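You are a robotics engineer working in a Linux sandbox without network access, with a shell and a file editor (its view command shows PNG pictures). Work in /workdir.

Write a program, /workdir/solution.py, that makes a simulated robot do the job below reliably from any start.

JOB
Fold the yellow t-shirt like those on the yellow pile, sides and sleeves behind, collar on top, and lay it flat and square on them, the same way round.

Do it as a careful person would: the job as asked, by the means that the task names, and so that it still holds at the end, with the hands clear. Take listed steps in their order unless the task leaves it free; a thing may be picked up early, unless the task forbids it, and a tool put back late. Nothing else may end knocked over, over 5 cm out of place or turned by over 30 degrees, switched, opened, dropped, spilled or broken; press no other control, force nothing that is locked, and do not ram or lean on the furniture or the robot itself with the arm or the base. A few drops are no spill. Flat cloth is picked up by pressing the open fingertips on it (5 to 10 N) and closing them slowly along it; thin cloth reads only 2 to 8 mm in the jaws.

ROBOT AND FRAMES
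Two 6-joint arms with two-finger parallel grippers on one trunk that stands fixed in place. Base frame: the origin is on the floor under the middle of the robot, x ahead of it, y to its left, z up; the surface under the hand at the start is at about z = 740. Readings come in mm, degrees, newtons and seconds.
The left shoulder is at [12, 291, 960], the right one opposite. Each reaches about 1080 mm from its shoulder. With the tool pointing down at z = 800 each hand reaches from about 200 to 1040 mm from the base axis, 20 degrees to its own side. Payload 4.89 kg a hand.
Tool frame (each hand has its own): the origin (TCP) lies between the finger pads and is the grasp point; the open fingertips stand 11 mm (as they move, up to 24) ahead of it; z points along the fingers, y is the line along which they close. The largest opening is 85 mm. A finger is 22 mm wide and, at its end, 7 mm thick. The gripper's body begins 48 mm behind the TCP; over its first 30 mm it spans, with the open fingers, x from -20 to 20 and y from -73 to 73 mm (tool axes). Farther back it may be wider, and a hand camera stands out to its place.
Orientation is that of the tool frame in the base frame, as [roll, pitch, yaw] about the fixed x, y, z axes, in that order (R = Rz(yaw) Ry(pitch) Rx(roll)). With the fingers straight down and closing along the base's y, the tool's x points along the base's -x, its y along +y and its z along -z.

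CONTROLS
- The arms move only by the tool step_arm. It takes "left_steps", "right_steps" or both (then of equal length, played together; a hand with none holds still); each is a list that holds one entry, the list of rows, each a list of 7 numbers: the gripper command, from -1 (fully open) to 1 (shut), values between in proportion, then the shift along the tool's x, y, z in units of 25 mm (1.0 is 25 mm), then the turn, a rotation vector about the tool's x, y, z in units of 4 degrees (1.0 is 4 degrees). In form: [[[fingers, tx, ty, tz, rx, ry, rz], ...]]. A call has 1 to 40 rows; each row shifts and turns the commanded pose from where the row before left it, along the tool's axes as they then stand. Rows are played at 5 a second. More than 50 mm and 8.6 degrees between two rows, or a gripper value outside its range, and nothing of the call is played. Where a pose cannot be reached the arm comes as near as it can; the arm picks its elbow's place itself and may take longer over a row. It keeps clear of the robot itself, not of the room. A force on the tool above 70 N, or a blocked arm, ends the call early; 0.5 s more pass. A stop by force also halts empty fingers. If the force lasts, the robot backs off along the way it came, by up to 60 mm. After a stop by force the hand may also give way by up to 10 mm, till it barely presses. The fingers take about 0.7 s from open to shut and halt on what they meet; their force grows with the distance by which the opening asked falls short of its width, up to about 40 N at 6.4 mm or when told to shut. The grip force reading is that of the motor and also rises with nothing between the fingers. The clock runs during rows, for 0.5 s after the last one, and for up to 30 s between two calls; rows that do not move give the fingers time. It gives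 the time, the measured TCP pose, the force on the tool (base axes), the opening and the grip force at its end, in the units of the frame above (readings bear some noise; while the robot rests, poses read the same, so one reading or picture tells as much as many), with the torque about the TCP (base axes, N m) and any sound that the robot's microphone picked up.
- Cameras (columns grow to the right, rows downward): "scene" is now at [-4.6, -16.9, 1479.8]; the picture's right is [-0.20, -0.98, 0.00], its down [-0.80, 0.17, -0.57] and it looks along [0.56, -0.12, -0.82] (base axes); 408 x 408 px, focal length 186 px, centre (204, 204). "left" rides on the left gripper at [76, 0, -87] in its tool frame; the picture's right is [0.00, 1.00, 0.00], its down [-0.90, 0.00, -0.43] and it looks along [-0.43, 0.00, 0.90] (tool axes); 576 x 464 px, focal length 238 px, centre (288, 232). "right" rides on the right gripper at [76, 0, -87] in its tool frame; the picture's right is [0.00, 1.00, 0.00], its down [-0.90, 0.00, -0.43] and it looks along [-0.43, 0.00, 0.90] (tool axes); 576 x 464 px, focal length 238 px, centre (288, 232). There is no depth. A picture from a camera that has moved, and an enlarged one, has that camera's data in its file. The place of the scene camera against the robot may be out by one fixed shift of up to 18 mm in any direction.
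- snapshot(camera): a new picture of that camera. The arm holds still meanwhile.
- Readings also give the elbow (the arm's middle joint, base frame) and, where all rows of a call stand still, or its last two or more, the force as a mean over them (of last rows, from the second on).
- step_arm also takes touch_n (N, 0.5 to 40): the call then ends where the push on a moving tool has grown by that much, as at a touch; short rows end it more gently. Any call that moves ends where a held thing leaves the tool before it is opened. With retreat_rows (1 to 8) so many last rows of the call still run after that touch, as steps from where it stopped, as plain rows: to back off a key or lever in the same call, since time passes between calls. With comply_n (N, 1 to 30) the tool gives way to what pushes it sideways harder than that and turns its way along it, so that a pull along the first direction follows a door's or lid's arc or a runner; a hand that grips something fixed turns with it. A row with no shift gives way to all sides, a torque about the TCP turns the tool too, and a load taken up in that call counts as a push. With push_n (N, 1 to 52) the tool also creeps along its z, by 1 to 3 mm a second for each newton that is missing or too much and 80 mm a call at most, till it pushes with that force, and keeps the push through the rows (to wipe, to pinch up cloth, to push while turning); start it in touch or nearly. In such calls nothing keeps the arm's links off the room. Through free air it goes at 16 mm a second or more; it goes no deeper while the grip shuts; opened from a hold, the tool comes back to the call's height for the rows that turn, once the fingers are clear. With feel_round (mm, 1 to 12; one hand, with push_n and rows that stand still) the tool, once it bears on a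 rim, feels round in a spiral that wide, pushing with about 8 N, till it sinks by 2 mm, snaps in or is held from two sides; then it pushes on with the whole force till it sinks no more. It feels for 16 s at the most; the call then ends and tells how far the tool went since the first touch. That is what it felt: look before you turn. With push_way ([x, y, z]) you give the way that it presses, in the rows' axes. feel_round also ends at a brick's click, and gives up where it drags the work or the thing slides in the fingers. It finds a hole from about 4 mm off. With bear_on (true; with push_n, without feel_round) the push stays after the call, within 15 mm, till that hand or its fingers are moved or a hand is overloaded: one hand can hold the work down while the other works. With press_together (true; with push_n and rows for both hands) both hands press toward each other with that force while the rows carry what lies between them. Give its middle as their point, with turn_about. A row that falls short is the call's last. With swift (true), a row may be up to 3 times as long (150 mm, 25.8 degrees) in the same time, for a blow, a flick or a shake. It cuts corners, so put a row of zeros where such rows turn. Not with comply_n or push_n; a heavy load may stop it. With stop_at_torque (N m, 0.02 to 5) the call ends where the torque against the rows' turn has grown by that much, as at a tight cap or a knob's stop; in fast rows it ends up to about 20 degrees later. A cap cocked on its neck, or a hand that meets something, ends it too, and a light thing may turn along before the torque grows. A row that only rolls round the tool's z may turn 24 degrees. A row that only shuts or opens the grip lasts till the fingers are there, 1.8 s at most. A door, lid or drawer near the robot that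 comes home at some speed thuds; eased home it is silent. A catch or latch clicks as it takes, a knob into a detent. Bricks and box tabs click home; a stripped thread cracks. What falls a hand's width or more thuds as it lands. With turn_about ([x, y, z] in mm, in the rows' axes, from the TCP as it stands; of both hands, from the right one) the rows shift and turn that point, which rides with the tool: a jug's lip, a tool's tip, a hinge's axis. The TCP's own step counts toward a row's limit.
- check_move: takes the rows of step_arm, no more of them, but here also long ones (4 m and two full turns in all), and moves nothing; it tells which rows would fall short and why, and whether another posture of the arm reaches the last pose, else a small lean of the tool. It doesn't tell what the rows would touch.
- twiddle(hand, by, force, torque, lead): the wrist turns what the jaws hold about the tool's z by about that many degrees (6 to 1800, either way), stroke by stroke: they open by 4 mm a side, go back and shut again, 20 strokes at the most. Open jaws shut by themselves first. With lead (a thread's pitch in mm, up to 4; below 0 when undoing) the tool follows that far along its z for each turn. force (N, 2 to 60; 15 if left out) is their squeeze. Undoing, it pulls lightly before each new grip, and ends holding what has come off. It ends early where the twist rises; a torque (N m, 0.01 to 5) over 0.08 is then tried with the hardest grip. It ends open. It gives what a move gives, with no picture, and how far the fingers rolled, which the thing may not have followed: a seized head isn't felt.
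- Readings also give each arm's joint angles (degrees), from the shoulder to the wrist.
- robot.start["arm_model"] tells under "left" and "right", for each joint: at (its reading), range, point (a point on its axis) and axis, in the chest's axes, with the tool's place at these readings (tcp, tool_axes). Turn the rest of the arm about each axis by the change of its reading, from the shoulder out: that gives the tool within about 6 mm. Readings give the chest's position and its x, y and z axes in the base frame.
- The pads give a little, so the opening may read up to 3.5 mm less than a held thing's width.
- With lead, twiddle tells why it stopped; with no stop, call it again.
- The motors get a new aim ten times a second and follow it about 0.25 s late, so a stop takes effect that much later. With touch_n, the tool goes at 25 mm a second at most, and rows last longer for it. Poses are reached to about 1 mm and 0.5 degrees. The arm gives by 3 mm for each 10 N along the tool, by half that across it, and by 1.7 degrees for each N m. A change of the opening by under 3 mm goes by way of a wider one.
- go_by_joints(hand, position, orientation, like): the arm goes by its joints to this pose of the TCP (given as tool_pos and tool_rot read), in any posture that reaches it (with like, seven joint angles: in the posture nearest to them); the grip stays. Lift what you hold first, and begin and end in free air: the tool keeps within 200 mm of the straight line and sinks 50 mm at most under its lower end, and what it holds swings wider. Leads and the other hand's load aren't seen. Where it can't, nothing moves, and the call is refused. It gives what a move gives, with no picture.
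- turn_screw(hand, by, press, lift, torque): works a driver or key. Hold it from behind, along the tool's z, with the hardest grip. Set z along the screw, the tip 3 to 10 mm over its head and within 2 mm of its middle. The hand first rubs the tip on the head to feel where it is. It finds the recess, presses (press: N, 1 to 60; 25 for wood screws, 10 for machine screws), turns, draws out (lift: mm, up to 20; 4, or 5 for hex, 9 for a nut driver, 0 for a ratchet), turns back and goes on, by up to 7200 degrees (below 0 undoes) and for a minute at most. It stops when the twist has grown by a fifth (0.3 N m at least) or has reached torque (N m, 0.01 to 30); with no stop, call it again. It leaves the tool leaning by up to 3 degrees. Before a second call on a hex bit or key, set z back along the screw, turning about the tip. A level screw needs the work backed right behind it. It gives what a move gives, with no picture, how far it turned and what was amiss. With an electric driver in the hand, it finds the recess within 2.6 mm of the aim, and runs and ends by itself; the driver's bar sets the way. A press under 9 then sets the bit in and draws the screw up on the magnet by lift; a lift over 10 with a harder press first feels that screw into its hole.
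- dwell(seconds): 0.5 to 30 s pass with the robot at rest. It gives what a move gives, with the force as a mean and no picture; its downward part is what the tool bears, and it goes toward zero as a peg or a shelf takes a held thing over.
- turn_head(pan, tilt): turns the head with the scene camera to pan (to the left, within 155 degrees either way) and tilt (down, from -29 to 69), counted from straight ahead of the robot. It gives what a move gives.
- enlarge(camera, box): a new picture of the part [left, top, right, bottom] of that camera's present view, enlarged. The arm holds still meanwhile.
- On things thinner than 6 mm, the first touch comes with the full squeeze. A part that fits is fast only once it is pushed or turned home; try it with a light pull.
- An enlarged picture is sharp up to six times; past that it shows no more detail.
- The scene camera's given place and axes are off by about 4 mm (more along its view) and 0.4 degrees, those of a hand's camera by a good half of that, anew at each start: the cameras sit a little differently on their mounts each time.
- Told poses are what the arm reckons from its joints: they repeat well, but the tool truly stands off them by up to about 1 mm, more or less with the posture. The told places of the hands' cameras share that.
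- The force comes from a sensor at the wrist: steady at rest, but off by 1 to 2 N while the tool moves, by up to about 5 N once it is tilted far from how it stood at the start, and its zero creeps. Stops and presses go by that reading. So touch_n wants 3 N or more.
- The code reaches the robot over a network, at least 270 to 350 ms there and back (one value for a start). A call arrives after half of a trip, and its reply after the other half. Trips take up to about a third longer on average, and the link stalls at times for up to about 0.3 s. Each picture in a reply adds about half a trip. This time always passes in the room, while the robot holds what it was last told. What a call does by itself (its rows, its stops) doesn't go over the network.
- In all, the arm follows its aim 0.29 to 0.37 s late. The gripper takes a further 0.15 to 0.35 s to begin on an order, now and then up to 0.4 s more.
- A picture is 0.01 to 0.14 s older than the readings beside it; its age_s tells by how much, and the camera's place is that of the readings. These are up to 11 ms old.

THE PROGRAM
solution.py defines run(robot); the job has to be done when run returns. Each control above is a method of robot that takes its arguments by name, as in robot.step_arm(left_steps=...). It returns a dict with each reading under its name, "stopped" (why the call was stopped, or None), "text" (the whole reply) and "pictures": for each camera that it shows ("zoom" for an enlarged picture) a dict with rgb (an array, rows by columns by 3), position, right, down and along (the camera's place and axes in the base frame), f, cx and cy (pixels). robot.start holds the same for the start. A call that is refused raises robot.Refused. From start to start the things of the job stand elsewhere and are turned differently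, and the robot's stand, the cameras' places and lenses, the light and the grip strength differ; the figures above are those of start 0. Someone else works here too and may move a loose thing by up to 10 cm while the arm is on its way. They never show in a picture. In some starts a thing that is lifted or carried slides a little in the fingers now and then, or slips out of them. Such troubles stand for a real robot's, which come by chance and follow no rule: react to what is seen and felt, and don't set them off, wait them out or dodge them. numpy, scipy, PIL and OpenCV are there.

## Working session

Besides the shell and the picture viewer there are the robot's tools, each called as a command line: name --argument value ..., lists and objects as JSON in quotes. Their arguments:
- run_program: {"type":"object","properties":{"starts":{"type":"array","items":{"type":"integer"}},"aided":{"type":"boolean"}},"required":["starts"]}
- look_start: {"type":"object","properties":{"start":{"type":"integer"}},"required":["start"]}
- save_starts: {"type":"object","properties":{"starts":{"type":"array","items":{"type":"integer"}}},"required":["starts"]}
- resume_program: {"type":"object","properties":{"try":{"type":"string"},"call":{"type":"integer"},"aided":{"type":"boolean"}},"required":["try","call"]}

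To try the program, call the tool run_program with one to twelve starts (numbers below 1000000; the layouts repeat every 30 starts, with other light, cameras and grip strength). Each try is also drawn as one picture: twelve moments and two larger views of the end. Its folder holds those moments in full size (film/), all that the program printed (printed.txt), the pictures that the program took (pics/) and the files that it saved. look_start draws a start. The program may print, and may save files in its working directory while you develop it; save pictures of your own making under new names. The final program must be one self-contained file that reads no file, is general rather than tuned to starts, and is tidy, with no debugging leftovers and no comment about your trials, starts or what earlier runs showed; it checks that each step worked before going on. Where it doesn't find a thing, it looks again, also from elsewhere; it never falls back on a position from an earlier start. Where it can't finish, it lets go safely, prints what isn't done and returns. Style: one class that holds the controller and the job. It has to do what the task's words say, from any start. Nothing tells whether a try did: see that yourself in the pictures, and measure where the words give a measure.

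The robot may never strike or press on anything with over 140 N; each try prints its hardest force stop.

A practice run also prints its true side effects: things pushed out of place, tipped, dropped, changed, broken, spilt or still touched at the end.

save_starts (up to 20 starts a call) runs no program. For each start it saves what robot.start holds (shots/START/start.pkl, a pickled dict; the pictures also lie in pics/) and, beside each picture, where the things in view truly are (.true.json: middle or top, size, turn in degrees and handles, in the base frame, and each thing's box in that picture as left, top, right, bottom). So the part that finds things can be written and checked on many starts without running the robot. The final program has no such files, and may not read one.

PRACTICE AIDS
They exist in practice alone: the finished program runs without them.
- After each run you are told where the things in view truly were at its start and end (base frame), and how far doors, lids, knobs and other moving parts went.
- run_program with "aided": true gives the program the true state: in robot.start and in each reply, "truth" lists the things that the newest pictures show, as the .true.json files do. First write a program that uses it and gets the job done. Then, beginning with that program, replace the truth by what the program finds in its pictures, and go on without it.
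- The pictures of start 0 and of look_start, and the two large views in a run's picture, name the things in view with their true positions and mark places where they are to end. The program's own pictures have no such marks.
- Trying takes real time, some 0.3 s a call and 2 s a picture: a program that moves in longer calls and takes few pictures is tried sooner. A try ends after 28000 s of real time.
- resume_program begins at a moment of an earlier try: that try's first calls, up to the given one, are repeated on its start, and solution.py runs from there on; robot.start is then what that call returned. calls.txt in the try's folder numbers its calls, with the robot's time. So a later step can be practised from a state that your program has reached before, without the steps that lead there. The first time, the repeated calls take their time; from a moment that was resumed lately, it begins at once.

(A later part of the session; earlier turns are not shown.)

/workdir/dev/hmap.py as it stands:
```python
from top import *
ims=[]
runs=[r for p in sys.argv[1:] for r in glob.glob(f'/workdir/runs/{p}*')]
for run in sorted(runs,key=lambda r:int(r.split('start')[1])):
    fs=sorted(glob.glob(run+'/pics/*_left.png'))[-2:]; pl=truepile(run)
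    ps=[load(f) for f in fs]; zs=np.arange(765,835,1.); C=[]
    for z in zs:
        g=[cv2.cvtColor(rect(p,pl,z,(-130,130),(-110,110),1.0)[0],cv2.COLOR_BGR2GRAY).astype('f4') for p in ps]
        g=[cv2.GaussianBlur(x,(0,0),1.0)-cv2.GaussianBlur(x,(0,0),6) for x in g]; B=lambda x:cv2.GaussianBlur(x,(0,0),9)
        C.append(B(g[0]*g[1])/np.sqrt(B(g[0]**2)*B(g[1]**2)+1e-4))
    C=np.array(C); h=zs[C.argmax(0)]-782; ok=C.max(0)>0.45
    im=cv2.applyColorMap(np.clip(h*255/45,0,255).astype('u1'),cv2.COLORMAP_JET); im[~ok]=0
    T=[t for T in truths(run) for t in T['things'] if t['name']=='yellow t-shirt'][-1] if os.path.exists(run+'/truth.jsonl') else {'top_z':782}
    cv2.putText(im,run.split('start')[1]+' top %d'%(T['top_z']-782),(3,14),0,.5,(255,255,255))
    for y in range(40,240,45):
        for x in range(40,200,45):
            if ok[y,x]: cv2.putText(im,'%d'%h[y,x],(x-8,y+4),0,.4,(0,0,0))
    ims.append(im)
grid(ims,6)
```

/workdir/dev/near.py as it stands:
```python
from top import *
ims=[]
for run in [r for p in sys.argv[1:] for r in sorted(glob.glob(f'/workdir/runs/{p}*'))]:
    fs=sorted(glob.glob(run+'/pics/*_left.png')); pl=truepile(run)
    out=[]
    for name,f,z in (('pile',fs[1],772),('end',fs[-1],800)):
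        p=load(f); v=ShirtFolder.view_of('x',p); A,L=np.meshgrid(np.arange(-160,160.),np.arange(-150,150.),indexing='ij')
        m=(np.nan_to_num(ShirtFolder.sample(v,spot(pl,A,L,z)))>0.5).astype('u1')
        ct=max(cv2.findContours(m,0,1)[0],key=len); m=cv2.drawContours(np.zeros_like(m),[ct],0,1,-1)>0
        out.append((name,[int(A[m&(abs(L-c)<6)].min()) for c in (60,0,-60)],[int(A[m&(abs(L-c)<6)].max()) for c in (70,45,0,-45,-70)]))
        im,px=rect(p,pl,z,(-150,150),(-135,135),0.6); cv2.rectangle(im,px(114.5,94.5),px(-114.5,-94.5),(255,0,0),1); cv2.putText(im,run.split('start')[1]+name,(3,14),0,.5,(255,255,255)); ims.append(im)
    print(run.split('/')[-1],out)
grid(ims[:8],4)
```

run_program --starts '[180,181,182,183,184,185,186,187,188,189,190,191]'

```text
start 180: the program ran to its end; ended at 154 s after 69 calls; force stops 0; side effects: none; picture: runs/027_start180/film.png
truly, at the start (base frame, mm): yellow t-shirt middle [506.0, -191.0, 742.0], its own corners (two of the hem, then the upper outer ends) [[261.0, -46.0, 742.0], [290.0, -377.0, 742.0], [643.0, -433.0, 743.0], [598.0, 70.0, 743.0]], the middle of its top edge [708.0, -174.0, 742.0], 100% lying open; folded yellow t-shirt middle [529.0, 237.0, 771.0], turned -79.0 degrees; folded yellow t-shirt middle [539.0, 249.0, 750.0], turned -82.0 degrees; leaflet middle [882.0, 120.0, 873.0], turned -90.0 degrees; leaflet middle [882.0, -330.0, 873.0], turned -90.0 degrees; coffee flask middle [570.0, 428.0, 776.0], turned -90.0 degrees; grounds cup middle [657.0, 428.0, 774.0], turned -90.0 degrees
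truly, at the end (base frame, mm): yellow t-shirt middle [517.0, 238.0, 795.0], its own corners (two of the hem, then the upper outer ends) [[572.0, 255.0, 783.0], [598.0, 218.0, 787.0], [549.0, 302.0, 793.0], [563.0, 226.0, 795.0]], the middle of its top edge [630.0, 258.0, 783.0], 27% lying open; folded yellow t-shirt middle [529.0, 237.0, 771.0], turned -79.0 degrees; folded yellow t-shirt middle [539.0, 249.0, 750.0], turned -82.0 degrees; coffee flask middle [570.0, 428.0, 776.0], turned -90.0 degrees; leaflet middle [882.0, 120.0, 873.0], turned -90.0 degrees; grounds cup middle [657.0, 428.0, 774.0], turned -90.0 degrees; water tank middle [743.0, 428.0, 787.0], turned -90.0 degrees; drip needle middle [480.0, 477.0, 792.0], turned 90.0 degrees; leaflet middle [882.0, -330.0, 873.0], turned -90.0 degrees; drip needle middle [480.0, 533.0, 792.0], turned 90.0 degrees; mesh filter middle [647.0, 515.0, 770.0], turned 90.0 degrees; cork funnel middle [560.0, 515.0, 748.0], turned 90.0 degrees
Done: the folded shirt lies flat and square on the pile.

start 181: the program ran to its end; ended at 151 s after 69 calls; force stops 0; side effects: none; picture: runs/027_start181/film.png
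truly, at the start (base frame, mm): yellow t-shirt middle [478.0, -222.0, 742.0], its own corners (two of the hem, then the upper outer ends) [[271.0, -25.0, 742.0], [226.0, -355.0, 742.0], [558.0, -487.0, 743.0], [626.0, 13.0, 743.0]], the middle of its top edge [679.0, -249.0, 742.0], 100% lying open; folded yellow t-shirt middle [451.0, 255.0, 771.0], turned -93.0 degrees; folded yellow t-shirt middle [461.0, 255.0, 750.0], turned -95.0 degrees; leaflet middle [882.0, 120.0, 873.0], turned -90.0 degrees
truly, at the end (base frame, mm): yellow t-shirt middle [430.0, 256.0, 797.0], its own corners (two of the hem, then the upper outer ends) [[494.0, 249.0, 783.0], [485.0, 240.0, 791.0], [470.0, 297.0, 799.0], [461.0, 215.0, 791.0]], the middle of its top edge [554.0, 255.0, 785.0], 26% lying open; folded yellow t-shirt middle [451.0, 255.0, 771.0], turned -93.0 degrees; folded yellow t-shirt middle [461.0, 255.0, 750.0], turned -95.0 degrees; coffee flask middle [570.0, 428.0, 776.0], turned -90.0 degrees; drip needle middle [480.0, 477.0, 792.0], turned 90.0 degrees; grounds cup middle [657.0, 428.0, 774.0], turned -90.0 degrees; drip needle middle [480.0, 533.0, 792.0], turned 90.0 degrees; water tank middle [743.0, 428.0, 787.0], turned -90.0 degrees; cork funnel middle [560.0, 515.0, 748.0], turned 90.0 degrees; leaflet middle [882.0, 120.0, 873.0], turned -90.0 degrees
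Done: the folded shirt lies flat and square on the pile.

start 182: the program ran to its end; ended at 136 s after 69 calls; force stops 0; side effects: none; picture: runs/027_start182/film.png
truly, at the start (base frame, mm): yellow t-shirt middle [485.0, -310.0, 742.0], its own corners (two of the hem, then the upper outer ends) [[237.0, -169.0, 742.0], [273.0, -500.0, 742.0], [626.0, -549.0, 743.0], [572.0, -47.0, 743.0]], the middle of its top edge [687.0, -289.0, 742.0], 100% lying open; folded yellow t-shirt middle [487.0, 121.0, 771.0], turned -88.0 degrees; folded yellow t-shirt middle [497.0, 126.0, 750.0], turned -90.0 degrees; leaflet middle [882.0, 20.0, 873.0], turned -90.0 degrees; coffee flask middle [570.0, 328.0, 776.0], turned -90.0 degrees; grounds cup middle [657.0, 328.0, 774.0], turned -90.0 degrees; water tank middle [743.0, 328.0, 787.0], turned -90.0 degrees; drip needle middle [480.0, 377.0, 792.0], turned 90.0 degrees
truly, at the end (base frame, mm): yellow t-shirt middle [482.0, 125.0, 795.0], its own corners (two of the hem, then the upper outer ends) [[540.0, 143.0, 783.0], [566.0, 108.0, 786.0], [543.0, 183.0, 801.0], [539.0, 71.0, 792.0]], the middle of its top edge [591.0, 127.0, 783.0], 26% lying open; folded yellow t-shirt middle [487.0, 121.0, 771.0], turned -88.0 degrees; folded yellow t-shirt middle [497.0, 126.0, 750.0], turned -90.0 degrees; coffee flask middle [570.0, 328.0, 776.0], turned -90.0 degrees; grounds cup middle [657.0, 328.0, 774.0], turned -90.0 degrees; drip needle middle [480.0, 377.0, 792.0], turned 90.0 degrees; leaflet middle [882.0, 20.0, 873.0], turned -90.0 degrees; water tank middle [743.0, 328.0, 787.0], turned -90.0 degrees; drip needle middle [480.0, 433.0, 792.0], turned 90.0 degrees
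Done: the folded shirt lies flat and square on the pile.

start 183: the program ran to its end; ended at 162 s after 74 calls; force stops 0; side effects: none; picture: runs/027_start183/film.png
truly, at the start (base frame, mm): yellow t-shirt middle [515.0, -213.0, 742.0], its own corners (two of the hem, then the upper outer ends) [[282.0, -49.0, 742.0], [286.0, -382.0, 742.0], [633.0, -464.0, 743.0], [626.0, 41.0, 743.0]], the middle of its top edge [718.0, -210.0, 742.0], 100% lying open; folded yellow t-shirt middle [479.0, 224.0, 771.0], turned -85.0 degrees; folded yellow t-shirt middle [491.0, 231.0, 750.0], turned -88.0 degrees; leaflet middle [882.0, 120.0, 873.0], turned -90.0 degrees
truly, at the end (base frame, mm): yellow t-shirt middle [468.0, 221.0, 796.0], its own corners (two of the hem, then the upper outer ends) [[543.0, 245.0, 784.0], [533.0, 220.0, 786.0], [528.0, 268.0, 805.0], [524.0, 188.0, 797.0]], the middle of its top edge [586.0, 219.0, 783.0], 28% lying open; folded yellow t-shirt middle [479.0, 224.0, 771.0], turned -85.0 degrees; folded yellow t-shirt middle [491.0, 231.0, 750.0], turned -88.0 degrees; coffee flask middle [570.0, 428.0, 776.0], turned -90.0 degrees; drip needle middle [480.0, 477.0, 792.0], turned 90.0 degrees; grounds cup middle [657.0, 428.0, 774.0], turned -90.0 degrees; leaflet middle [882.0, 120.0, 873.0], turned -90.0 degrees; water tank middle [743.0, 428.0, 787.0], turned -90.0 degrees; drip needle middle [480.0, 533.0, 792.0], turned 90.0 degrees
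Done: the folded shirt lies flat and square on the pile.

start 184: the program ran to its end; ended at 169 s after 69 calls; force stops 0; side effects: none; picture: runs/027_start184/film.png
truly, at the start (base frame, mm): yellow t-shirt middle [506.0, -227.0, 742.0], its own corners (two of the hem, then the upper outer ends) [[254.0, -93.0, 742.0], [299.0, -423.0, 742.0], [654.0, -462.0, 743.0], [586.0, 38.0, 743.0]], the middle of its top edge [707.0, -200.0, 742.0], 100% lying open; folded yellow t-shirt middle [518.0, 226.0, 771.0], turned -104.0 degrees; folded yellow t-shirt middle [528.0, 226.0, 750.0], turned -107.0 degrees; leaflet middle [882.0, 120.0, 873.0], turned -90.0 degrees
truly, at the end (base frame, mm): yellow t-shirt middle [508.0, 230.0, 795.0], its own corners (two of the hem, then the upper outer ends) [[595.0, 209.0, 785.0], [571.0, 185.0, 794.0], [573.0, 269.0, 799.0], [567.0, 182.0, 796.0]], the middle of its top edge [622.0, 205.0, 783.0], 27% lying open; folded yellow t-shirt middle [518.0, 226.0, 771.0], turned -104.0 degrees; folded yellow t-shirt middle [528.0, 226.0, 750.0], turned -107.0 degrees; coffee flask middle [570.0, 428.0, 776.0], turned -90.0 degrees; leaflet middle [882.0, 120.0, 873.0], turned -90.0 degrees; grounds cup middle [657.0, 428.0, 774.0], turned -90.0 degrees; drip needle middle [480.0, 477.0, 792.0], turned 90.0 degrees; water tank middle [743.0, 428.0, 787.0], turned -90.0 degrees; drip needle middle [480.0, 533.0, 792.0], turned 90.0 degrees
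Done: the folded shirt lies flat and square on the pile.

start 185: the program ran to its end; ended at 138 s after 69 calls; force stops 0; side effects: none; picture: runs/027_start185/film.png
truly, at the start (base frame, mm): yellow t-shirt middle [513.0, -197.0, 742.0], its own corners (two of the hem, then the upper outer ends) [[313.0, 6.0, 742.0], [257.0, -323.0, 742.0], [583.0, -464.0, 743.0], [668.0, 33.0, 743.0]], the middle of its top edge [713.0, -231.0, 742.0], 100% lying open; folded yellow t-shirt middle [618.0, 230.0, 771.0], turned -78.0 degrees; folded yellow t-shirt middle [629.0, 242.0, 750.0], turned -81.0 degrees; leaflet middle [882.0, 120.0, 873.0], turned -90.0 degrees
truly, at the end (base frame, mm): yellow t-shirt middle [603.0, 228.0, 794.0], its own corners (two of the hem, then the upper outer ends) [[686.0, 250.0, 787.0], [687.0, 222.0, 791.0], [651.0, 291.0, 799.0], [668.0, 195.0, 793.0]], the middle of its top edge [716.0, 267.0, 783.0], 28% lying open; folded yellow t-shirt middle [618.0, 230.0, 771.0], turned -78.0 degrees; folded yellow t-shirt middle [629.0, 242.0, 750.0], turned -81.0 degrees; leaflet middle [882.0, 120.0, 873.0], turned -90.0 degrees; leaflet middle [882.0, -330.0, 873.0], turned -90.0 degrees; water tank middle [743.0, 428.0, 787.0], turned -90.0 degrees; grounds cup middle [657.0, 428.0, 774.0], turned -90.0 degrees; coffee flask middle [570.0, 428.0, 776.0], turned -90.0 degrees; drip needle middle [480.0, 477.0, 792.0], turned 90.0 degrees; mesh filter middle [647.0, 515.0, 770.0], turned 90.0 degrees; tank lid middle [733.0, 515.0, 748.0], turned 90.0 degrees
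Done: the folded shirt lies flat and square on the pile.

start 186: the program ran to its end; ended at 141 s after 69 calls; force stops 0; side effects: none; picture: runs/027_start186/film.png
truly, at the start (base frame, mm): yellow t-shirt middle [519.0, -224.0, 742.0], its own corners (two of the hem, then the upper outer ends) [[295.0, -48.0, 742.0], [281.0, -380.0, 742.0], [623.0, -481.0, 743.0], [645.0, 23.0, 743.0]], the middle of its top edge [722.0, -233.0, 742.0], 100% lying open; folded yellow t-shirt middle [575.0, 257.0, 771.0], turned -100.0 degrees; folded yellow t-shirt middle [585.0, 255.0, 750.0], turned -103.0 degrees; leaflet middle [882.0, 120.0, 873.0], turned -90.0 degrees; coffee flask middle [570.0, 428.0, 776.0], turned -90.0 degrees; grounds cup middle [657.0, 428.0, 774.0], turned -90.0 degrees; water tank middle [743.0, 428.0, 787.0], turned -90.0 degrees
truly, at the end (base frame, mm): yellow t-shirt middle [570.0, 254.0, 795.0], its own corners (two of the hem, then the upper outer ends) [[655.0, 240.0, 788.0], [623.0, 231.0, 787.0], [629.0, 291.0, 802.0], [623.0, 192.0, 792.0]], the middle of its top edge [685.0, 237.0, 783.0], 27% lying open; folded yellow t-shirt middle [575.0, 257.0, 771.0], turned -100.0 degrees; folded yellow t-shirt middle [585.0, 255.0, 750.0], turned -103.0 degrees; leaflet middle [882.0, 120.0, 873.0], turned -90.0 degrees; coffee flask middle [570.0, 428.0, 776.0], turned -90.0 degrees; grounds cup middle [657.0, 428.0, 774.0], turned -90.0 degrees; water tank middle [743.0, 428.0, 787.0], turned -90.0 degrees; drip needle middle [480.0, 477.0, 792.0], turned 90.0 degrees; mesh filter middle [647.0, 515.0, 770.0], turned 90.0 degrees; drip needle middle [480.0, 533.0, 792.0], turned 90.0 degrees; cork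 funnel middle [560.0, 515.0, 748.0], turned 90.0 degrees; tank lid middle [733.0, 515.0, 748.0], turned 90.0 degrees
Done: the folded shirt lies flat and square on the pile.

start 187: the program ran to its end; ended at 140 s after 69 calls; force stops 0; side effects: none; picture: runs/027_start187/film.png
truly, at the start (base frame, mm): yellow t-shirt middle [486.0, -213.0, 742.0], its own corners (two of the hem, then the upper outer ends) [[296.0, -1.0, 742.0], [224.0, -326.0, 742.0], [544.0, -484.0, 743.0], [652.0, 8.0, 743.0]], the middle of its top edge [684.0, -257.0, 742.0], 100% lying open; folded yellow t-shirt middle [582.0, 236.0, 771.0], turned -75.0 degrees; folded yellow t-shirt middle [592.0, 248.0, 750.0], turned -78.0 degrees; leaflet middle [882.0, 120.0, 873.0], turned -90.0 degrees; coffee flask middle [570.0, 428.0, 776.0], turned -90.0 degrees
truly, at the end (base frame, mm): yellow t-shirt middle [568.0, 234.0, 795.0], its own corners (two of the hem, then the upper outer ends) [[637.0, 254.0, 783.0], [650.0, 236.0, 794.0], [592.0, 289.0, 796.0], [614.0, 217.0, 793.0]], the middle of its top edge [681.0, 262.0, 783.0], 26% lying open; folded yellow t-shirt middle [582.0, 236.0, 771.0], turned -76.0 degrees; folded yellow t-shirt middle [592.0, 248.0, 750.0], turned -78.0 degrees; leaflet middle [882.0, 120.0, 873.0], turned -90.0 degrees; grounds cup middle [657.0, 428.0, 774.0], turned -90.0 degrees; water tank middle [743.0, 428.0, 787.0], turned -90.0 degrees; coffee flask middle [570.0, 428.0, 776.0], turned -90.0 degrees; leaflet middle [882.0, -330.0, 873.0], turned -90.0 degrees; drip needle middle [480.0, 477.0, 792.0], turned 90.0 degrees; mesh filter middle [647.0, 515.0, 770.0], turned 90.0 degrees; cork funnel middle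 [560.0, 515.0, 748.0], turned 90.0 degrees; drip needle middle [480.0, 533.0, 792.0], turned 90.0 degrees; tank lid middle [733.0, 515.0, 748.0], turned 90.0 degrees
Done: the folded shirt lies flat and square on the pile.

start 188: the program ran to its end; ended at 159 s after 69 calls; force stops 0; side effects: none; picture: runs/027_start188/film.png
truly, at the start (base frame, mm): yellow t-shirt middle [512.0, -302.0, 742.0], its own corners (two of the hem, then the upper outer ends) [[288.0, -126.0, 742.0], [274.0, -459.0, 742.0], [617.0, -559.0, 743.0], [637.0, -55.0, 743.0]], the middle of its top edge [715.0, -310.0, 742.0], 100% lying open; folded yellow t-shirt middle [519.0, 115.0, 771.0], turned -72.0 degrees; folded yellow t-shirt middle [528.0, 125.0, 750.0], turned -74.0 degrees; leaflet middle [932.0, 20.0, 873.0], turned -90.0 degrees
truly, at the end (base frame, mm): yellow t-shirt middle [514.0, 114.0, 795.0], its own corners (two of the hem, then the upper outer ends) [[585.0, 146.0, 783.0], [578.0, 106.0, 788.0], [540.0, 173.0, 796.0], [574.0, 109.0, 786.0]], the middle of its top edge [627.0, 149.0, 782.0], 27% lying open; folded yellow t-shirt middle [519.0, 115.0, 771.0], turned -72.0 degrees; folded yellow t-shirt middle [528.0, 125.0, 750.0], turned -74.0 degrees; coffee flask middle [620.0, 328.0, 776.0], turned -90.0 degrees; drip needle middle [530.0, 377.0, 792.0], turned 90.0 degrees; grounds cup middle [707.0, 328.0, 774.0], turned -90.0 degrees; leaflet middle [932.0, 20.0, 873.0], turned -90.0 degrees; water tank middle [793.0, 328.0, 787.0], turned -90.0 degrees; leaflet middle [932.0, -430.0, 873.0], turned -90.0 degrees; drip needle middle [530.0, 433.0, 792.0], turned 90.0 degrees; cork funnel middle [610.0, 415.0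, 748.0], turned 90.0 degrees
Done: the folded shirt lies flat and square on the pile.

start 189: the program ran to its end; ended at 131 s after 69 calls; force stops 0; side effects: none; picture: runs/027_start189/film.png
truly, at the start (base frame, mm): yellow t-shirt middle [496.0, -228.0, 742.0], its own corners (two of the hem, then the upper outer ends) [[288.0, -32.0, 742.0], [245.0, -363.0, 742.0], [577.0, -493.0, 743.0], [643.0, 8.0, 743.0]], the middle of its top edge [697.0, -254.0, 742.0], 100% lying open; folded yellow t-shirt middle [428.0, 228.0, 771.0], turned -102.0 degrees; folded yellow t-shirt middle [438.0, 226.0, 750.0], turned -105.0 degrees; leaflet middle [882.0, 120.0, 873.0], turned -90.0 degrees
truly, at the end (base frame, mm): yellow t-shirt middle [422.0, 231.0, 796.0], its own corners (two of the hem, then the upper outer ends) [[476.0, 228.0, 783.0], [486.0, 199.0, 790.0], [482.0, 273.0, 801.0], [463.0, 176.0, 792.0]], the middle of its top edge [536.0, 205.0, 783.0], 28% lying open; folded yellow t-shirt middle [429.0, 228.0, 771.0], turned -102.0 degrees; folded yellow t-shirt middle [438.0, 226.0, 750.0], turned -105.0 degrees; drip needle middle [480.0, 477.0, 792.0], turned 90.0 degrees; coffee flask middle [570.0, 428.0, 776.0], turned -90.0 degrees; grounds cup middle [657.0, 428.0, 774.0], turned -90.0 degrees; drip needle middle [480.0, 533.0, 792.0], turned 90.0 degrees
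Done: the folded shirt lies flat and square on the pile.

start 190: the program ran to its end; ended at 135 s after 69 calls; force stops 0; side effects: none; picture: runs/027_start190/film.png
truly, at the start (base frame, mm): yellow t-shirt middle [551.0, -188.0, 742.0], its own corners (two of the hem, then the upper outer ends) [[326.0, -14.0, 742.0], [314.0, -346.0, 742.0], [657.0, -444.0, 743.0], [675.0, 60.0, 743.0]], the middle of its top edge [754.0, -195.0, 742.0], 100% lying open; folded yellow t-shirt middle [615.0, 220.0, 771.0], turned -82.0 degrees; folded yellow t-shirt middle [626.0, 230.0, 750.0], turned -84.0 degrees; leaflet middle [932.0, 120.0, 873.0], turned -90.0 degrees; leaflet middle [932.0, -330.0, 873.0], turned -90.0 degrees
truly, at the end (base frame, mm): yellow t-shirt middle [609.0, 220.0, 796.0], its own corners (two of the hem, then the upper outer ends) [[691.0, 232.0, 786.0], [677.0, 222.0, 788.0], [648.0, 285.0, 797.0], [676.0, 190.0, 798.0]], the middle of its top edge [721.0, 233.0, 783.0], 27% lying open; folded yellow t-shirt middle [615.0, 220.0, 771.0], turned -82.0 degrees; folded yellow t-shirt middle [626.0, 230.0, 750.0], turned -84.0 degrees; leaflet middle [932.0, 120.0, 873.0], turned -90.0 degrees; coffee flask middle [620.0, 428.0, 776.0], turned -90.0 degrees; grounds cup middle [707.0, 428.0, 774.0], turned -90.0 degrees; water tank middle [793.0, 428.0, 787.0], turned -90.0 degrees; leaflet middle [932.0, -330.0, 873.0], turned -90.0 degrees; drip needle middle [530.0, 477.0, 792.0], turned 90.0 degrees; mesh filter middle [697.0, 515.0, 770.0], turned 90.0 degrees
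Done: the folded shirt lies flat and square on the pile.

start 191: the program ran to its end; ended at 146 s after 69 calls; force stops 0; side effects: none; picture: runs/027_start191/film.png
truly, at the start (base frame, mm): yellow t-shirt middle [548.0, -302.0, 742.0], its own corners (two of the hem, then the upper outer ends) [[289.0, -182.0, 742.0], [352.0, -509.0, 742.0], [709.0, -528.0, 743.0], [613.0, -32.0, 743.0]], the middle of its top edge [747.0, -263.0, 742.0], 100% lying open; folded yellow t-shirt middle [594.0, 131.0, 771.0], turned -96.0 degrees; folded yellow t-shirt middle [604.0, 129.0, 750.0], turned -98.0 degrees
truly, at the end (base frame, mm): yellow t-shirt middle [586.0, 134.0, 795.0], its own corners (two of the hem, then the upper outer ends) [[645.0, 163.0, 785.0], [651.0, 120.0, 784.0], [643.0, 175.0, 793.0], [642.0, 92.0, 798.0]], the middle of its top edge [710.0, 113.0, 782.0], 28% lying open; folded yellow t-shirt middle [595.0, 131.0, 771.0], turned -96.0 degrees; folded yellow t-shirt middle [604.0, 129.0, 750.0], turned -98.0 degrees; leaflet middle [932.0, 20.0, 873.0], turned -90.0 degrees; coffee flask middle [620.0, 328.0, 776.0], turned -90.0 degrees; grounds cup middle [707.0, 328.0, 774.0], turned -90.0 degrees; water tank middle [793.0, 328.0, 787.0], turned -90.0 degrees; drip needle middle [530.0, 377.0, 792.0], turned 90.0 degrees; drip needle middle [530.0, 433.0, 792.0], turned 90.0 degrees
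Done: the folded shirt lies flat and square on the pile.
```

```bash
cd /workdir/dev; python near.py 027; python ends.py 027
```

```text
027_start180 [('pile', [-108, -110, -108], [103, 109, 99, 110, 97]), ('end', [-113, -114, -112], [104, 113, 99, 114, 106])]
027_start181 [('pile', [-114, -116, -113], [99, 105, 96, 107, 95]), ('end', [-122, -127, -125], [98, 106, 97, 115, 103])]
027_start182 [('pile', [-102, -104, -101], [103, 110, 100, 111, 98]), ('end', [-102, -103, -104], [105, 115, 102, 115, 106])]
027_start183 [('pile', [-109, -112, -110], [97, 107, 96, 106, 95]), ('end', [-105, -117, -119], [96, 106, 102, 100, 108])]
027_start184 [('pile', [-103, -106, -104], [101, 110, 99, 110, 98]), ('end', [-99, -111, -111], [101, 112, 101, 115, 103])]
027_start185 [('pile', [-108, -111, -109], [98, 107, 96, 107, 95]), ('end', [-116, -121, -114], [104, 99, 100, 114, 102])]
027_start186 [('pile', [-109, -111, -109], [98, 107, 96, 106, 94]), ('end', [-105, -109, -105], [103, 115, 104, 112, 107])]
027_start187 [('pile', [-109, -111, -110], [97, 104, 94, 104, 91]), ('end', [-113, -114, -116], [95, 106, 93, 106, 95])]
027_start188 [('pile', [-109, -111, -108], [97, 105, 95, 106, 94]), ('end', [-104, -108, -104], [102, 114, 104, 111, 110])]
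027_start189 [('pile', [-108, -110, -108], [100, 108, 98, 109, 97]), ('end', [-104, -112, -111], [108, 116, 104, 114, 105])]
027_start190 [('pile', [-108, -110, -107], [99, 106, 97, 108, 95]), ('end', [-105, -109, -108], [97, 111, 100, 109, 106])]
027_start191 [('pile', [-108, -110, -107], [99, 107, 98, 109, 97]), ('end', [-116, -115, -106], [107, 119, 109, 114, 116])]
027_start180 v  along -118 119 across: fold (99, -83) mid (99, -87) shoulder (103, -87) top 0
027_start181 v  along -130 120 across: fold (88, -85) mid (88, -88) shoulder (91, -87) top 0
027_start182 v  along -107 121 across: fold (90, -84) mid (96, -86) shoulder (99, -91) top 0
027_start183 v  along -123 118 across: fold (86, -90) mid (90, -102) shoulder (93, -107) top 0
027_start184 v  along -116 121 across: fold (92, -85) mid (96, -89) shoulder (97, -93) top 0
027_start185 v  along -124 120 across: fold (90, -86) mid (99, -89) shoulder (100, -90) top 0
027_start186 v  along -112 121 across: fold (86, -86) mid (89, -93) shoulder (97, -98) top 0
027_start187 v  along -119 112 across: fold (94, -81) mid (94, -85) shoulder (92, -86) top 0
027_start188 v  along -111 121 across: fold (85, -88) mid (93, -89) shoulder (100, -89) top 0
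027_start189 v  along -115 122 across: fold (93, -84) mid (95, -89) shoulder (101, -94) top 0
027_start190 v  along -113 118 across: fold (89, -85) mid (96, -87) shoulder (101, -87) top 0
027_start191 v  along -121 125 across: fold (87, -88) mid (97, -90) shoulder (100, -90) top 0
```

View /workdir/dev/m.png

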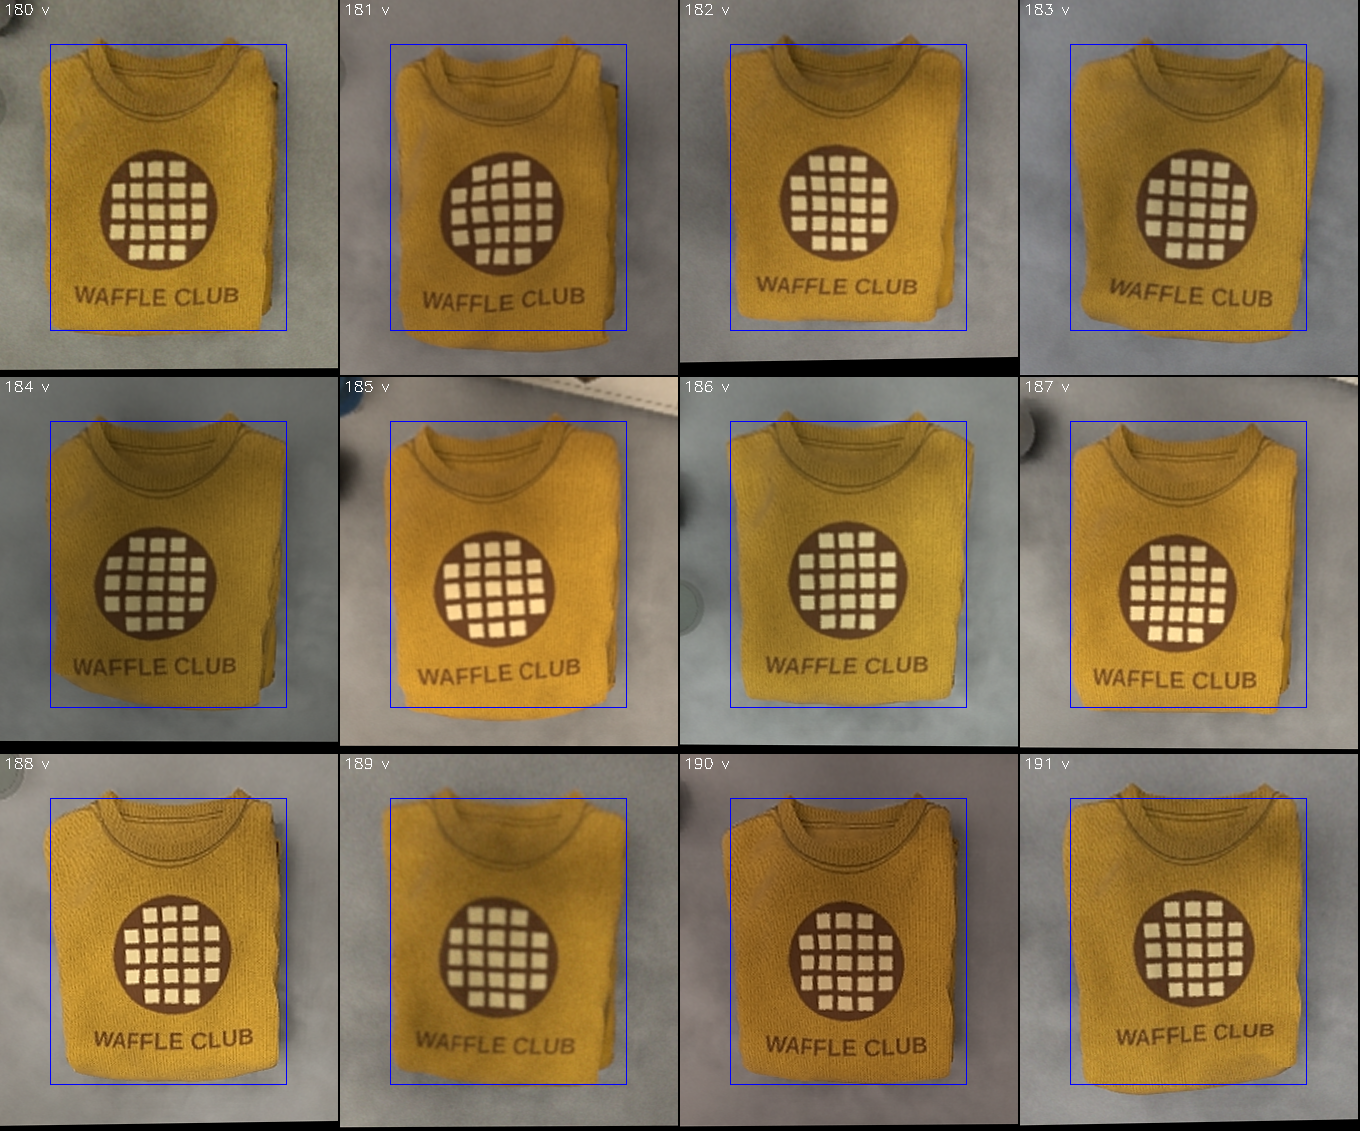

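```bash
cd /workdir/runs; cut -c1-170 027_start183/calls.txt | sed -n 8,62p
```

```text
8 12.7 s step_arm
9 15.0 s step_arm
10 16.8 s step_arm
11 17.2 s snapshot
12 17.7 s snapshot
13 21.5 s step_arm
14 24.9 s step_arm
15 29.5 s step_arm
16 31.5 s step_arm
17 33.3 s step_arm
18 35.4 s step_arm
19 35.7 s snapshot
20 36.2 s snapshot
21 38.7 s step_arm
22 41.0 s step_arm
23 42.9 s step_arm
24 43.2 s snapshot
25 43.7 s snapshot
26 51.8 s step_arm
27 54.0 s step_arm
28 55.7 s step_arm
29 57.7 s step_arm
30 59.5 s step_arm
31 67.1 s step_arm
32 71.2 s step_arm
33 76.1 s step_arm
34 78.3 s step_arm
35 80.2 s step_arm
36 82.4 s step_arm
37 86.0 s step_arm
38 86.5 s snapshot
39 87.0 s snapshot
40 89.4 s step_arm
41 91.5 s step_arm
42 93.3 s step_arm
43 93.7 s snapshot
44 94.2 s snapshot
45 100.8 s step_arm
46 103.8 s step_arm
47 104.2 s check_move
48 107.8 s step_arm
49 108.2 s snapshot
50 108.7 s snapshot
51 113.4 s step_arm
52 115.4 s step_arm
53 116.9 s step_arm
54 119.3 s step_arm
55 122.4 s step_arm
56 124.1 s step_arm
57 125.7 s step_arm
58 128.8 s step_arm
59 130.2 s step_arm
60 132.3 s step_arm
61 135.3 s step_arm
62 136.9 s step_arm
```

run_program --starts '[192,193,194,195,196,197]'

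```text
start 192: the program ran to its end; ended at 142 s after 69 calls; force stops 0; side effects: none; picture: runs/028_start192/film.png
truly, at the start (base frame, mm): yellow t-shirt middle [502.0, -225.0, 742.0], its own corners (two of the hem, then the upper outer ends) [[261.0, -73.0, 742.0], [281.0, -406.0, 742.0], [632.0, -470.0, 743.0], [601.0, 33.0, 743.0]], the middle of its top edge [705.0, -213.0, 742.0], 100% lying open; folded yellow t-shirt middle [580.0, 234.0, 771.0], turned -78.0 degrees; folded yellow t-shirt middle [591.0, 246.0, 750.0], turned -80.0 degrees; leaflet middle [882.0, 120.0, 873.0], turned -90.0 degrees
truly, at the end (base frame, mm): yellow t-shirt middle [562.0, 230.0, 796.0], its own corners (two of the hem, then the upper outer ends) [[633.0, 256.0, 785.0], [629.0, 246.0, 789.0], [593.0, 270.0, 796.0], [633.0, 188.0, 793.0]], the middle of its top edge [677.0, 245.0, 783.0], 26% lying open; folded yellow t-shirt middle [580.0, 234.0, 771.0], turned -78.0 degrees; folded yellow t-shirt middle [591.0, 246.0, 750.0], turned -80.0 degrees; leaflet middle [882.0, 120.0, 873.0], turned -90.0 degrees; grounds cup middle [657.0, 428.0, 774.0], turned -90.0 degrees; coffee flask middle [570.0, 428.0, 776.0], turned -90.0 degrees; water tank middle [743.0, 428.0, 787.0], turned -90.0 degrees; leaflet middle [882.0, -330.0, 873.0], turned -90.0 degrees; drip needle middle [480.0, 477.0, 792.0], turned 90.0 degrees; mesh filter middle [647.0, 515.0, 770.0], turned 90.0 degrees; cork funnel middle [560.0, 515.0, 748.0], turned 90.0 degrees; drip needle middle [480.0, 533.0, 792.0], turned 90.0 degrees
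Done: the folded shirt lies flat and square on the pile.

start 193: the program ran to its end; ended at 137 s after 69 calls; force stops 0; side effects: none; picture: runs/028_start193/film.png
truly, at the start (base frame, mm): yellow t-shirt middle [490.0, -221.0, 742.0], its own corners (two of the hem, then the upper outer ends) [[302.0, -7.0, 742.0], [227.0, -331.0, 742.0], [545.0, -493.0, 743.0], [659.0, -1.0, 743.0]], the middle of its top edge [688.0, -267.0, 742.0], 100% lying open; folded yellow t-shirt middle [630.0, 224.0, 771.0], turned -87.0 degrees; folded yellow t-shirt middle [641.0, 230.0, 750.0], turned -89.0 degrees; leaflet middle [882.0, 120.0, 873.0], turned -90.0 degrees; coffee flask middle [570.0, 428.0, 776.0], turned -90.0 degrees; grounds cup middle [657.0, 428.0, 774.0], turned -90.0 degrees
truly, at the end (base frame, mm): yellow t-shirt middle [612.0, 223.0, 797.0], its own corners (two of the hem, then the upper outer ends) [[693.0, 221.0, 788.0], [674.0, 209.0, 788.0], [666.0, 271.0, 798.0], [673.0, 176.0, 793.0]], the middle of its top edge [729.0, 230.0, 783.0], 26% lying open; folded yellow t-shirt middle [630.0, 224.0, 771.0], turned -87.0 degrees; folded yellow t-shirt middle [641.0, 230.0, 750.0], turned -89.0 degrees; leaflet middle [882.0, 120.0, 873.0], turned -90.0 degrees; water tank middle [743.0, 428.0, 787.0], turned -90.0 degrees; grounds cup middle [657.0, 428.0, 774.0], turned -90.0 degrees; coffee flask middle [570.0, 428.0, 776.0], turned -90.0 degrees; leaflet middle [882.0, -330.0, 873.0], turned -90.0 degrees; drip needle middle [480.0, 477.0, 792.0], turned 90.0 degrees; mesh filter middle [647.0, 515.0, 770.0], turned 90.0 degrees
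Done: the folded shirt lies flat and square on the pile.

start 194: the program ran to its end; ended at 152 s after 69 calls; force stops 0; side effects: none; picture: runs/028_start194/film.png
truly, at the start (base frame, mm): yellow t-shirt middle [451.0, -169.0, 742.0], its own corners (two of the hem, then the upper outer ends) [[224.0, 4.0, 742.0], [215.0, -329.0, 742.0], [559.0, -424.0, 743.0], [573.0, 80.0, 743.0]], the middle of its top edge [654.0, -175.0, 742.0], 100% lying open; folded yellow t-shirt middle [544.0, 245.0, 771.0], turned -95.0 degrees; folded yellow t-shirt middle [554.0, 244.0, 750.0], turned -98.0 degrees; leaflet middle [882.0, 120.0, 873.0], turned -90.0 degrees
truly, at the end (base frame, mm): yellow t-shirt middle [536.0, 244.0, 795.0], its own corners (two of the hem, then the upper outer ends) [[606.0, 238.0, 789.0], [598.0, 221.0, 788.0], [590.0, 279.0, 797.0], [587.0, 199.0, 795.0]], the middle of its top edge [654.0, 225.0, 783.0], 28% lying open; folded yellow t-shirt middle [544.0, 246.0, 771.0], turned -95.0 degrees; folded yellow t-shirt middle [554.0, 244.0, 750.0], turned -98.0 degrees; coffee flask middle [570.0, 428.0, 776.0], turned -90.0 degrees; leaflet middle [882.0, 120.0, 873.0], turned -90.0 degrees; grounds cup middle [657.0, 428.0, 774.0], turned -90.0 degrees; water tank middle [743.0, 428.0, 787.0], turned -90.0 degrees; drip needle middle [480.0, 477.0, 792.0], turned 90.0 degrees; drip needle middle [480.0, 533.0, 792.0], turned 90.0 degrees; mesh filter middle [647.0, 515.0, 770.0], turned 90.0 degrees; cork funnel middle [560.0, 515.0, 748.0], turned 90.0 degrees
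Done: the folded shirt lies flat and square on the pile.

start 195: the program ran to its end; ended at 140 s after 69 calls; force stops 0; side effects: none; picture: runs/028_start195/film.png
truly, at the start (base frame, mm): yellow t-shirt middle [512.0, -214.0, 742.0], its own corners (two of the hem, then the upper outer ends) [[303.0, -20.0, 742.0], [262.0, -350.0, 742.0], [595.0, -478.0, 743.0], [657.0, 23.0, 743.0]], the middle of its top edge [713.0, -239.0, 742.0], 100% lying open; folded yellow t-shirt middle [573.0, 238.0, 771.0], turned -117.0 degrees; folded yellow t-shirt middle [582.0, 242.0, 750.0], turned -119.0 degrees; leaflet middle [882.0, 120.0, 873.0], turned -90.0 degrees; coffee flask middle [570.0, 428.0, 776.0], turned -90.0 degrees
truly, at the end (base frame, mm): yellow t-shirt middle [570.0, 246.0, 796.0], its own corners (two of the hem, then the upper outer ends) [[634.0, 216.0, 783.0], [635.0, 199.0, 795.0], [621.0, 262.0, 796.0], [577.0, 168.0, 790.0]], the middle of its top edge [672.0, 189.0, 783.0], 26% lying open; folded yellow t-shirt middle [573.0, 238.0, 771.0], turned -117.0 degrees; folded yellow t-shirt middle [582.0, 242.0, 750.0], turned -119.0 degrees; leaflet middle [882.0, 120.0, 873.0], turned -90.0 degrees; coffee flask middle [570.0, 428.0, 776.0], turned -90.0 degrees; grounds cup middle [657.0, 428.0, 774.0], turned -90.0 degrees; water tank middle [743.0, 428.0, 787.0], turned -90.0 degrees; drip needle middle [480.0, 477.0, 792.0], turned 90.0 degrees; drip needle middle [480.0, 533.0, 792.0], turned 90.0 degrees; mesh filter middle [647.0, 515.0, 770.0], turned 90.0 degrees
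Done: the folded shirt lies flat and square on the pile.

start 196: the program ran to its end; ended at 150 s after 69 calls; force stops 0; side effects: none; picture: runs/028_start196/film.png
truly, at the start (base frame, mm): yellow t-shirt middle [463.0, -179.0, 742.0], its own corners (two of the hem, then the upper outer ends) [[213.0, -43.0, 742.0], [254.0, -373.0, 742.0], [608.0, -415.0, 743.0], [546.0, 85.0, 743.0]], the middle of its top edge [664.0, -154.0, 742.0], 100% lying open; folded yellow t-shirt middle [493.0, 218.0, 771.0], turned -95.0 degrees; folded yellow t-shirt middle [503.0, 217.0, 750.0], turned -97.0 degrees; leaflet middle [882.0, 120.0, 873.0], turned -90.0 degrees
truly, at the end (base frame, mm): yellow t-shirt middle [484.0, 220.0, 795.0], its own corners (two of the hem, then the upper outer ends) [[565.0, 212.0, 784.0], [537.0, 189.0, 789.0], [544.0, 271.0, 801.0], [548.0, 167.0, 783.0]], the middle of its top edge [603.0, 215.0, 783.0], 27% lying open; folded yellow t-shirt middle [494.0, 218.0, 771.0], turned -95.0 degrees; folded yellow t-shirt middle [503.0, 217.0, 750.0], turned -97.0 degrees; coffee flask middle [570.0, 428.0, 776.0], turned -90.0 degrees; drip needle middle [480.0, 477.0, 792.0], turned 90.0 degrees; grounds cup middle [657.0, 428.0, 774.0], turned -90.0 degrees; leaflet middle [882.0, 120.0, 873.0], turned -90.0 degrees; water tank middle [743.0, 428.0, 787.0], turned -90.0 degrees; drip needle middle [480.0, 533.0, 792.0], turned 90.0 degrees
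Done: the folded shirt lies flat and square on the pile.

start 197: the program ran to its end; ended at 139 s after 69 calls; force stops 0; side effects: none; picture: runs/028_start197/film.png
truly, at the start (base frame, mm): yellow t-shirt middle [494.0, -220.0, 742.0], its own corners (two of the hem, then the upper outer ends) [[244.0, -84.0, 742.0], [285.0, -414.0, 742.0], [639.0, -456.0, 743.0], [576.0, 44.0, 742.0]], the middle of its top edge [695.0, -195.0, 742.0], 100% lying open; folded yellow t-shirt middle [576.0, 243.0, 771.0], turned -87.0 degrees; folded yellow t-shirt middle [587.0, 249.0, 750.0], turned -89.0 degrees; leaflet middle [882.0, 120.0, 873.0], turned -90.0 degrees
truly, at the end (base frame, mm): yellow t-shirt middle [566.0, 243.0, 796.0], its own corners (two of the hem, then the upper outer ends) [[630.0, 268.0, 783.0], [648.0, 225.0, 786.0], [612.0, 301.0, 804.0], [601.0, 233.0, 795.0]], the middle of its top edge [679.0, 244.0, 786.0], 27% lying open; folded yellow t-shirt middle [576.0, 243.0, 771.0], turned -87.0 degrees; folded yellow t-shirt middle [587.0, 249.0, 750.0], turned -89.0 degrees; leaflet middle [882.0, 120.0, 873.0], turned -90.0 degrees; grounds cup middle [657.0, 428.0, 774.0], turned -90.0 degrees; coffee flask middle [570.0, 428.0, 776.0], turned -90.0 degrees; water tank middle [743.0, 428.0, 787.0], turned -90.0 degrees; drip needle middle [480.0, 477.0, 792.0], turned 90.0 degrees; leaflet middle [882.0, -330.0, 873.0], turned -90.0 degrees; mesh filter middle [647.0, 515.0, 770.0], turned 90.0 degrees; cork funnel middle [560.0, 515.0, 748.0], turned 90.0 degrees; drip needle middle [480.0, 533.0, 792.0], turned 90.0 degrees
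Done: the folded shirt lies flat and square on the pile.
```

```bash
cd /workdir/dev; python near.py 028; python ends.py 028; cp m.png m1.png; python hmap.py 027 028; cp m.png m2.png
```

```text
028_start192 [('pile', [-113, -115, -113], [98, 105, 96, 107, 95]), ('end', [-122, -125, -121], [90, 105, 92, 96, 98])]
028_start193 [('pile', [-110, -112, -109], [98, 104, 95, 106, 93]), ('end', [-116, -124, -124], [95, 105, 91, 104, 92])]
028_start194 [('pile', [-108, -110, -108], [98, 106, 96, 107, 94]), ('end', [-109, -113, -110], [102, 112, 105, 107, 113])]
028_start195 [('pile', [-106, -108, -105], [103, 107, 99, 109, 96]), ('end', [-101, -105, -104], [106, 115, 104, 117, 107])]
028_start196 [('pile', [-109, -110, -107], [98, 104, 96, 107, 94]), ('end', [-109, -115, -106], [101, 107, 101, 114, 103])]
028_start197 [('pile', [-108, -110, -107], [99, 108, 98, 109, 98]), ('end', [-110, -112, -107], [98, 110, 99, 109, 108])]
028_start192 v  along -129 110 across: fold (88, -84) mid (94, -87) shoulder (93, -87) top 0
028_start193 v  along -128 110 across: fold (92, -83) mid (94, -86) shoulder (96, -89) top 0
028_start194 v  along -116 121 across: fold (86, -86) mid (87, -95) shoulder (90, -101) top 0
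028_start195 v  along -108 122 across: fold (95, -82) mid (95, -84) shoulder (93, -84) top 0
028_start196 v  along -119 120 across: fold (90, -84) mid (95, -87) shoulder (103, -87) top 0
028_start197 v  along -116 119 across: fold (92, -91) mid (95, -94) shoulder (95, -94) top 0
```

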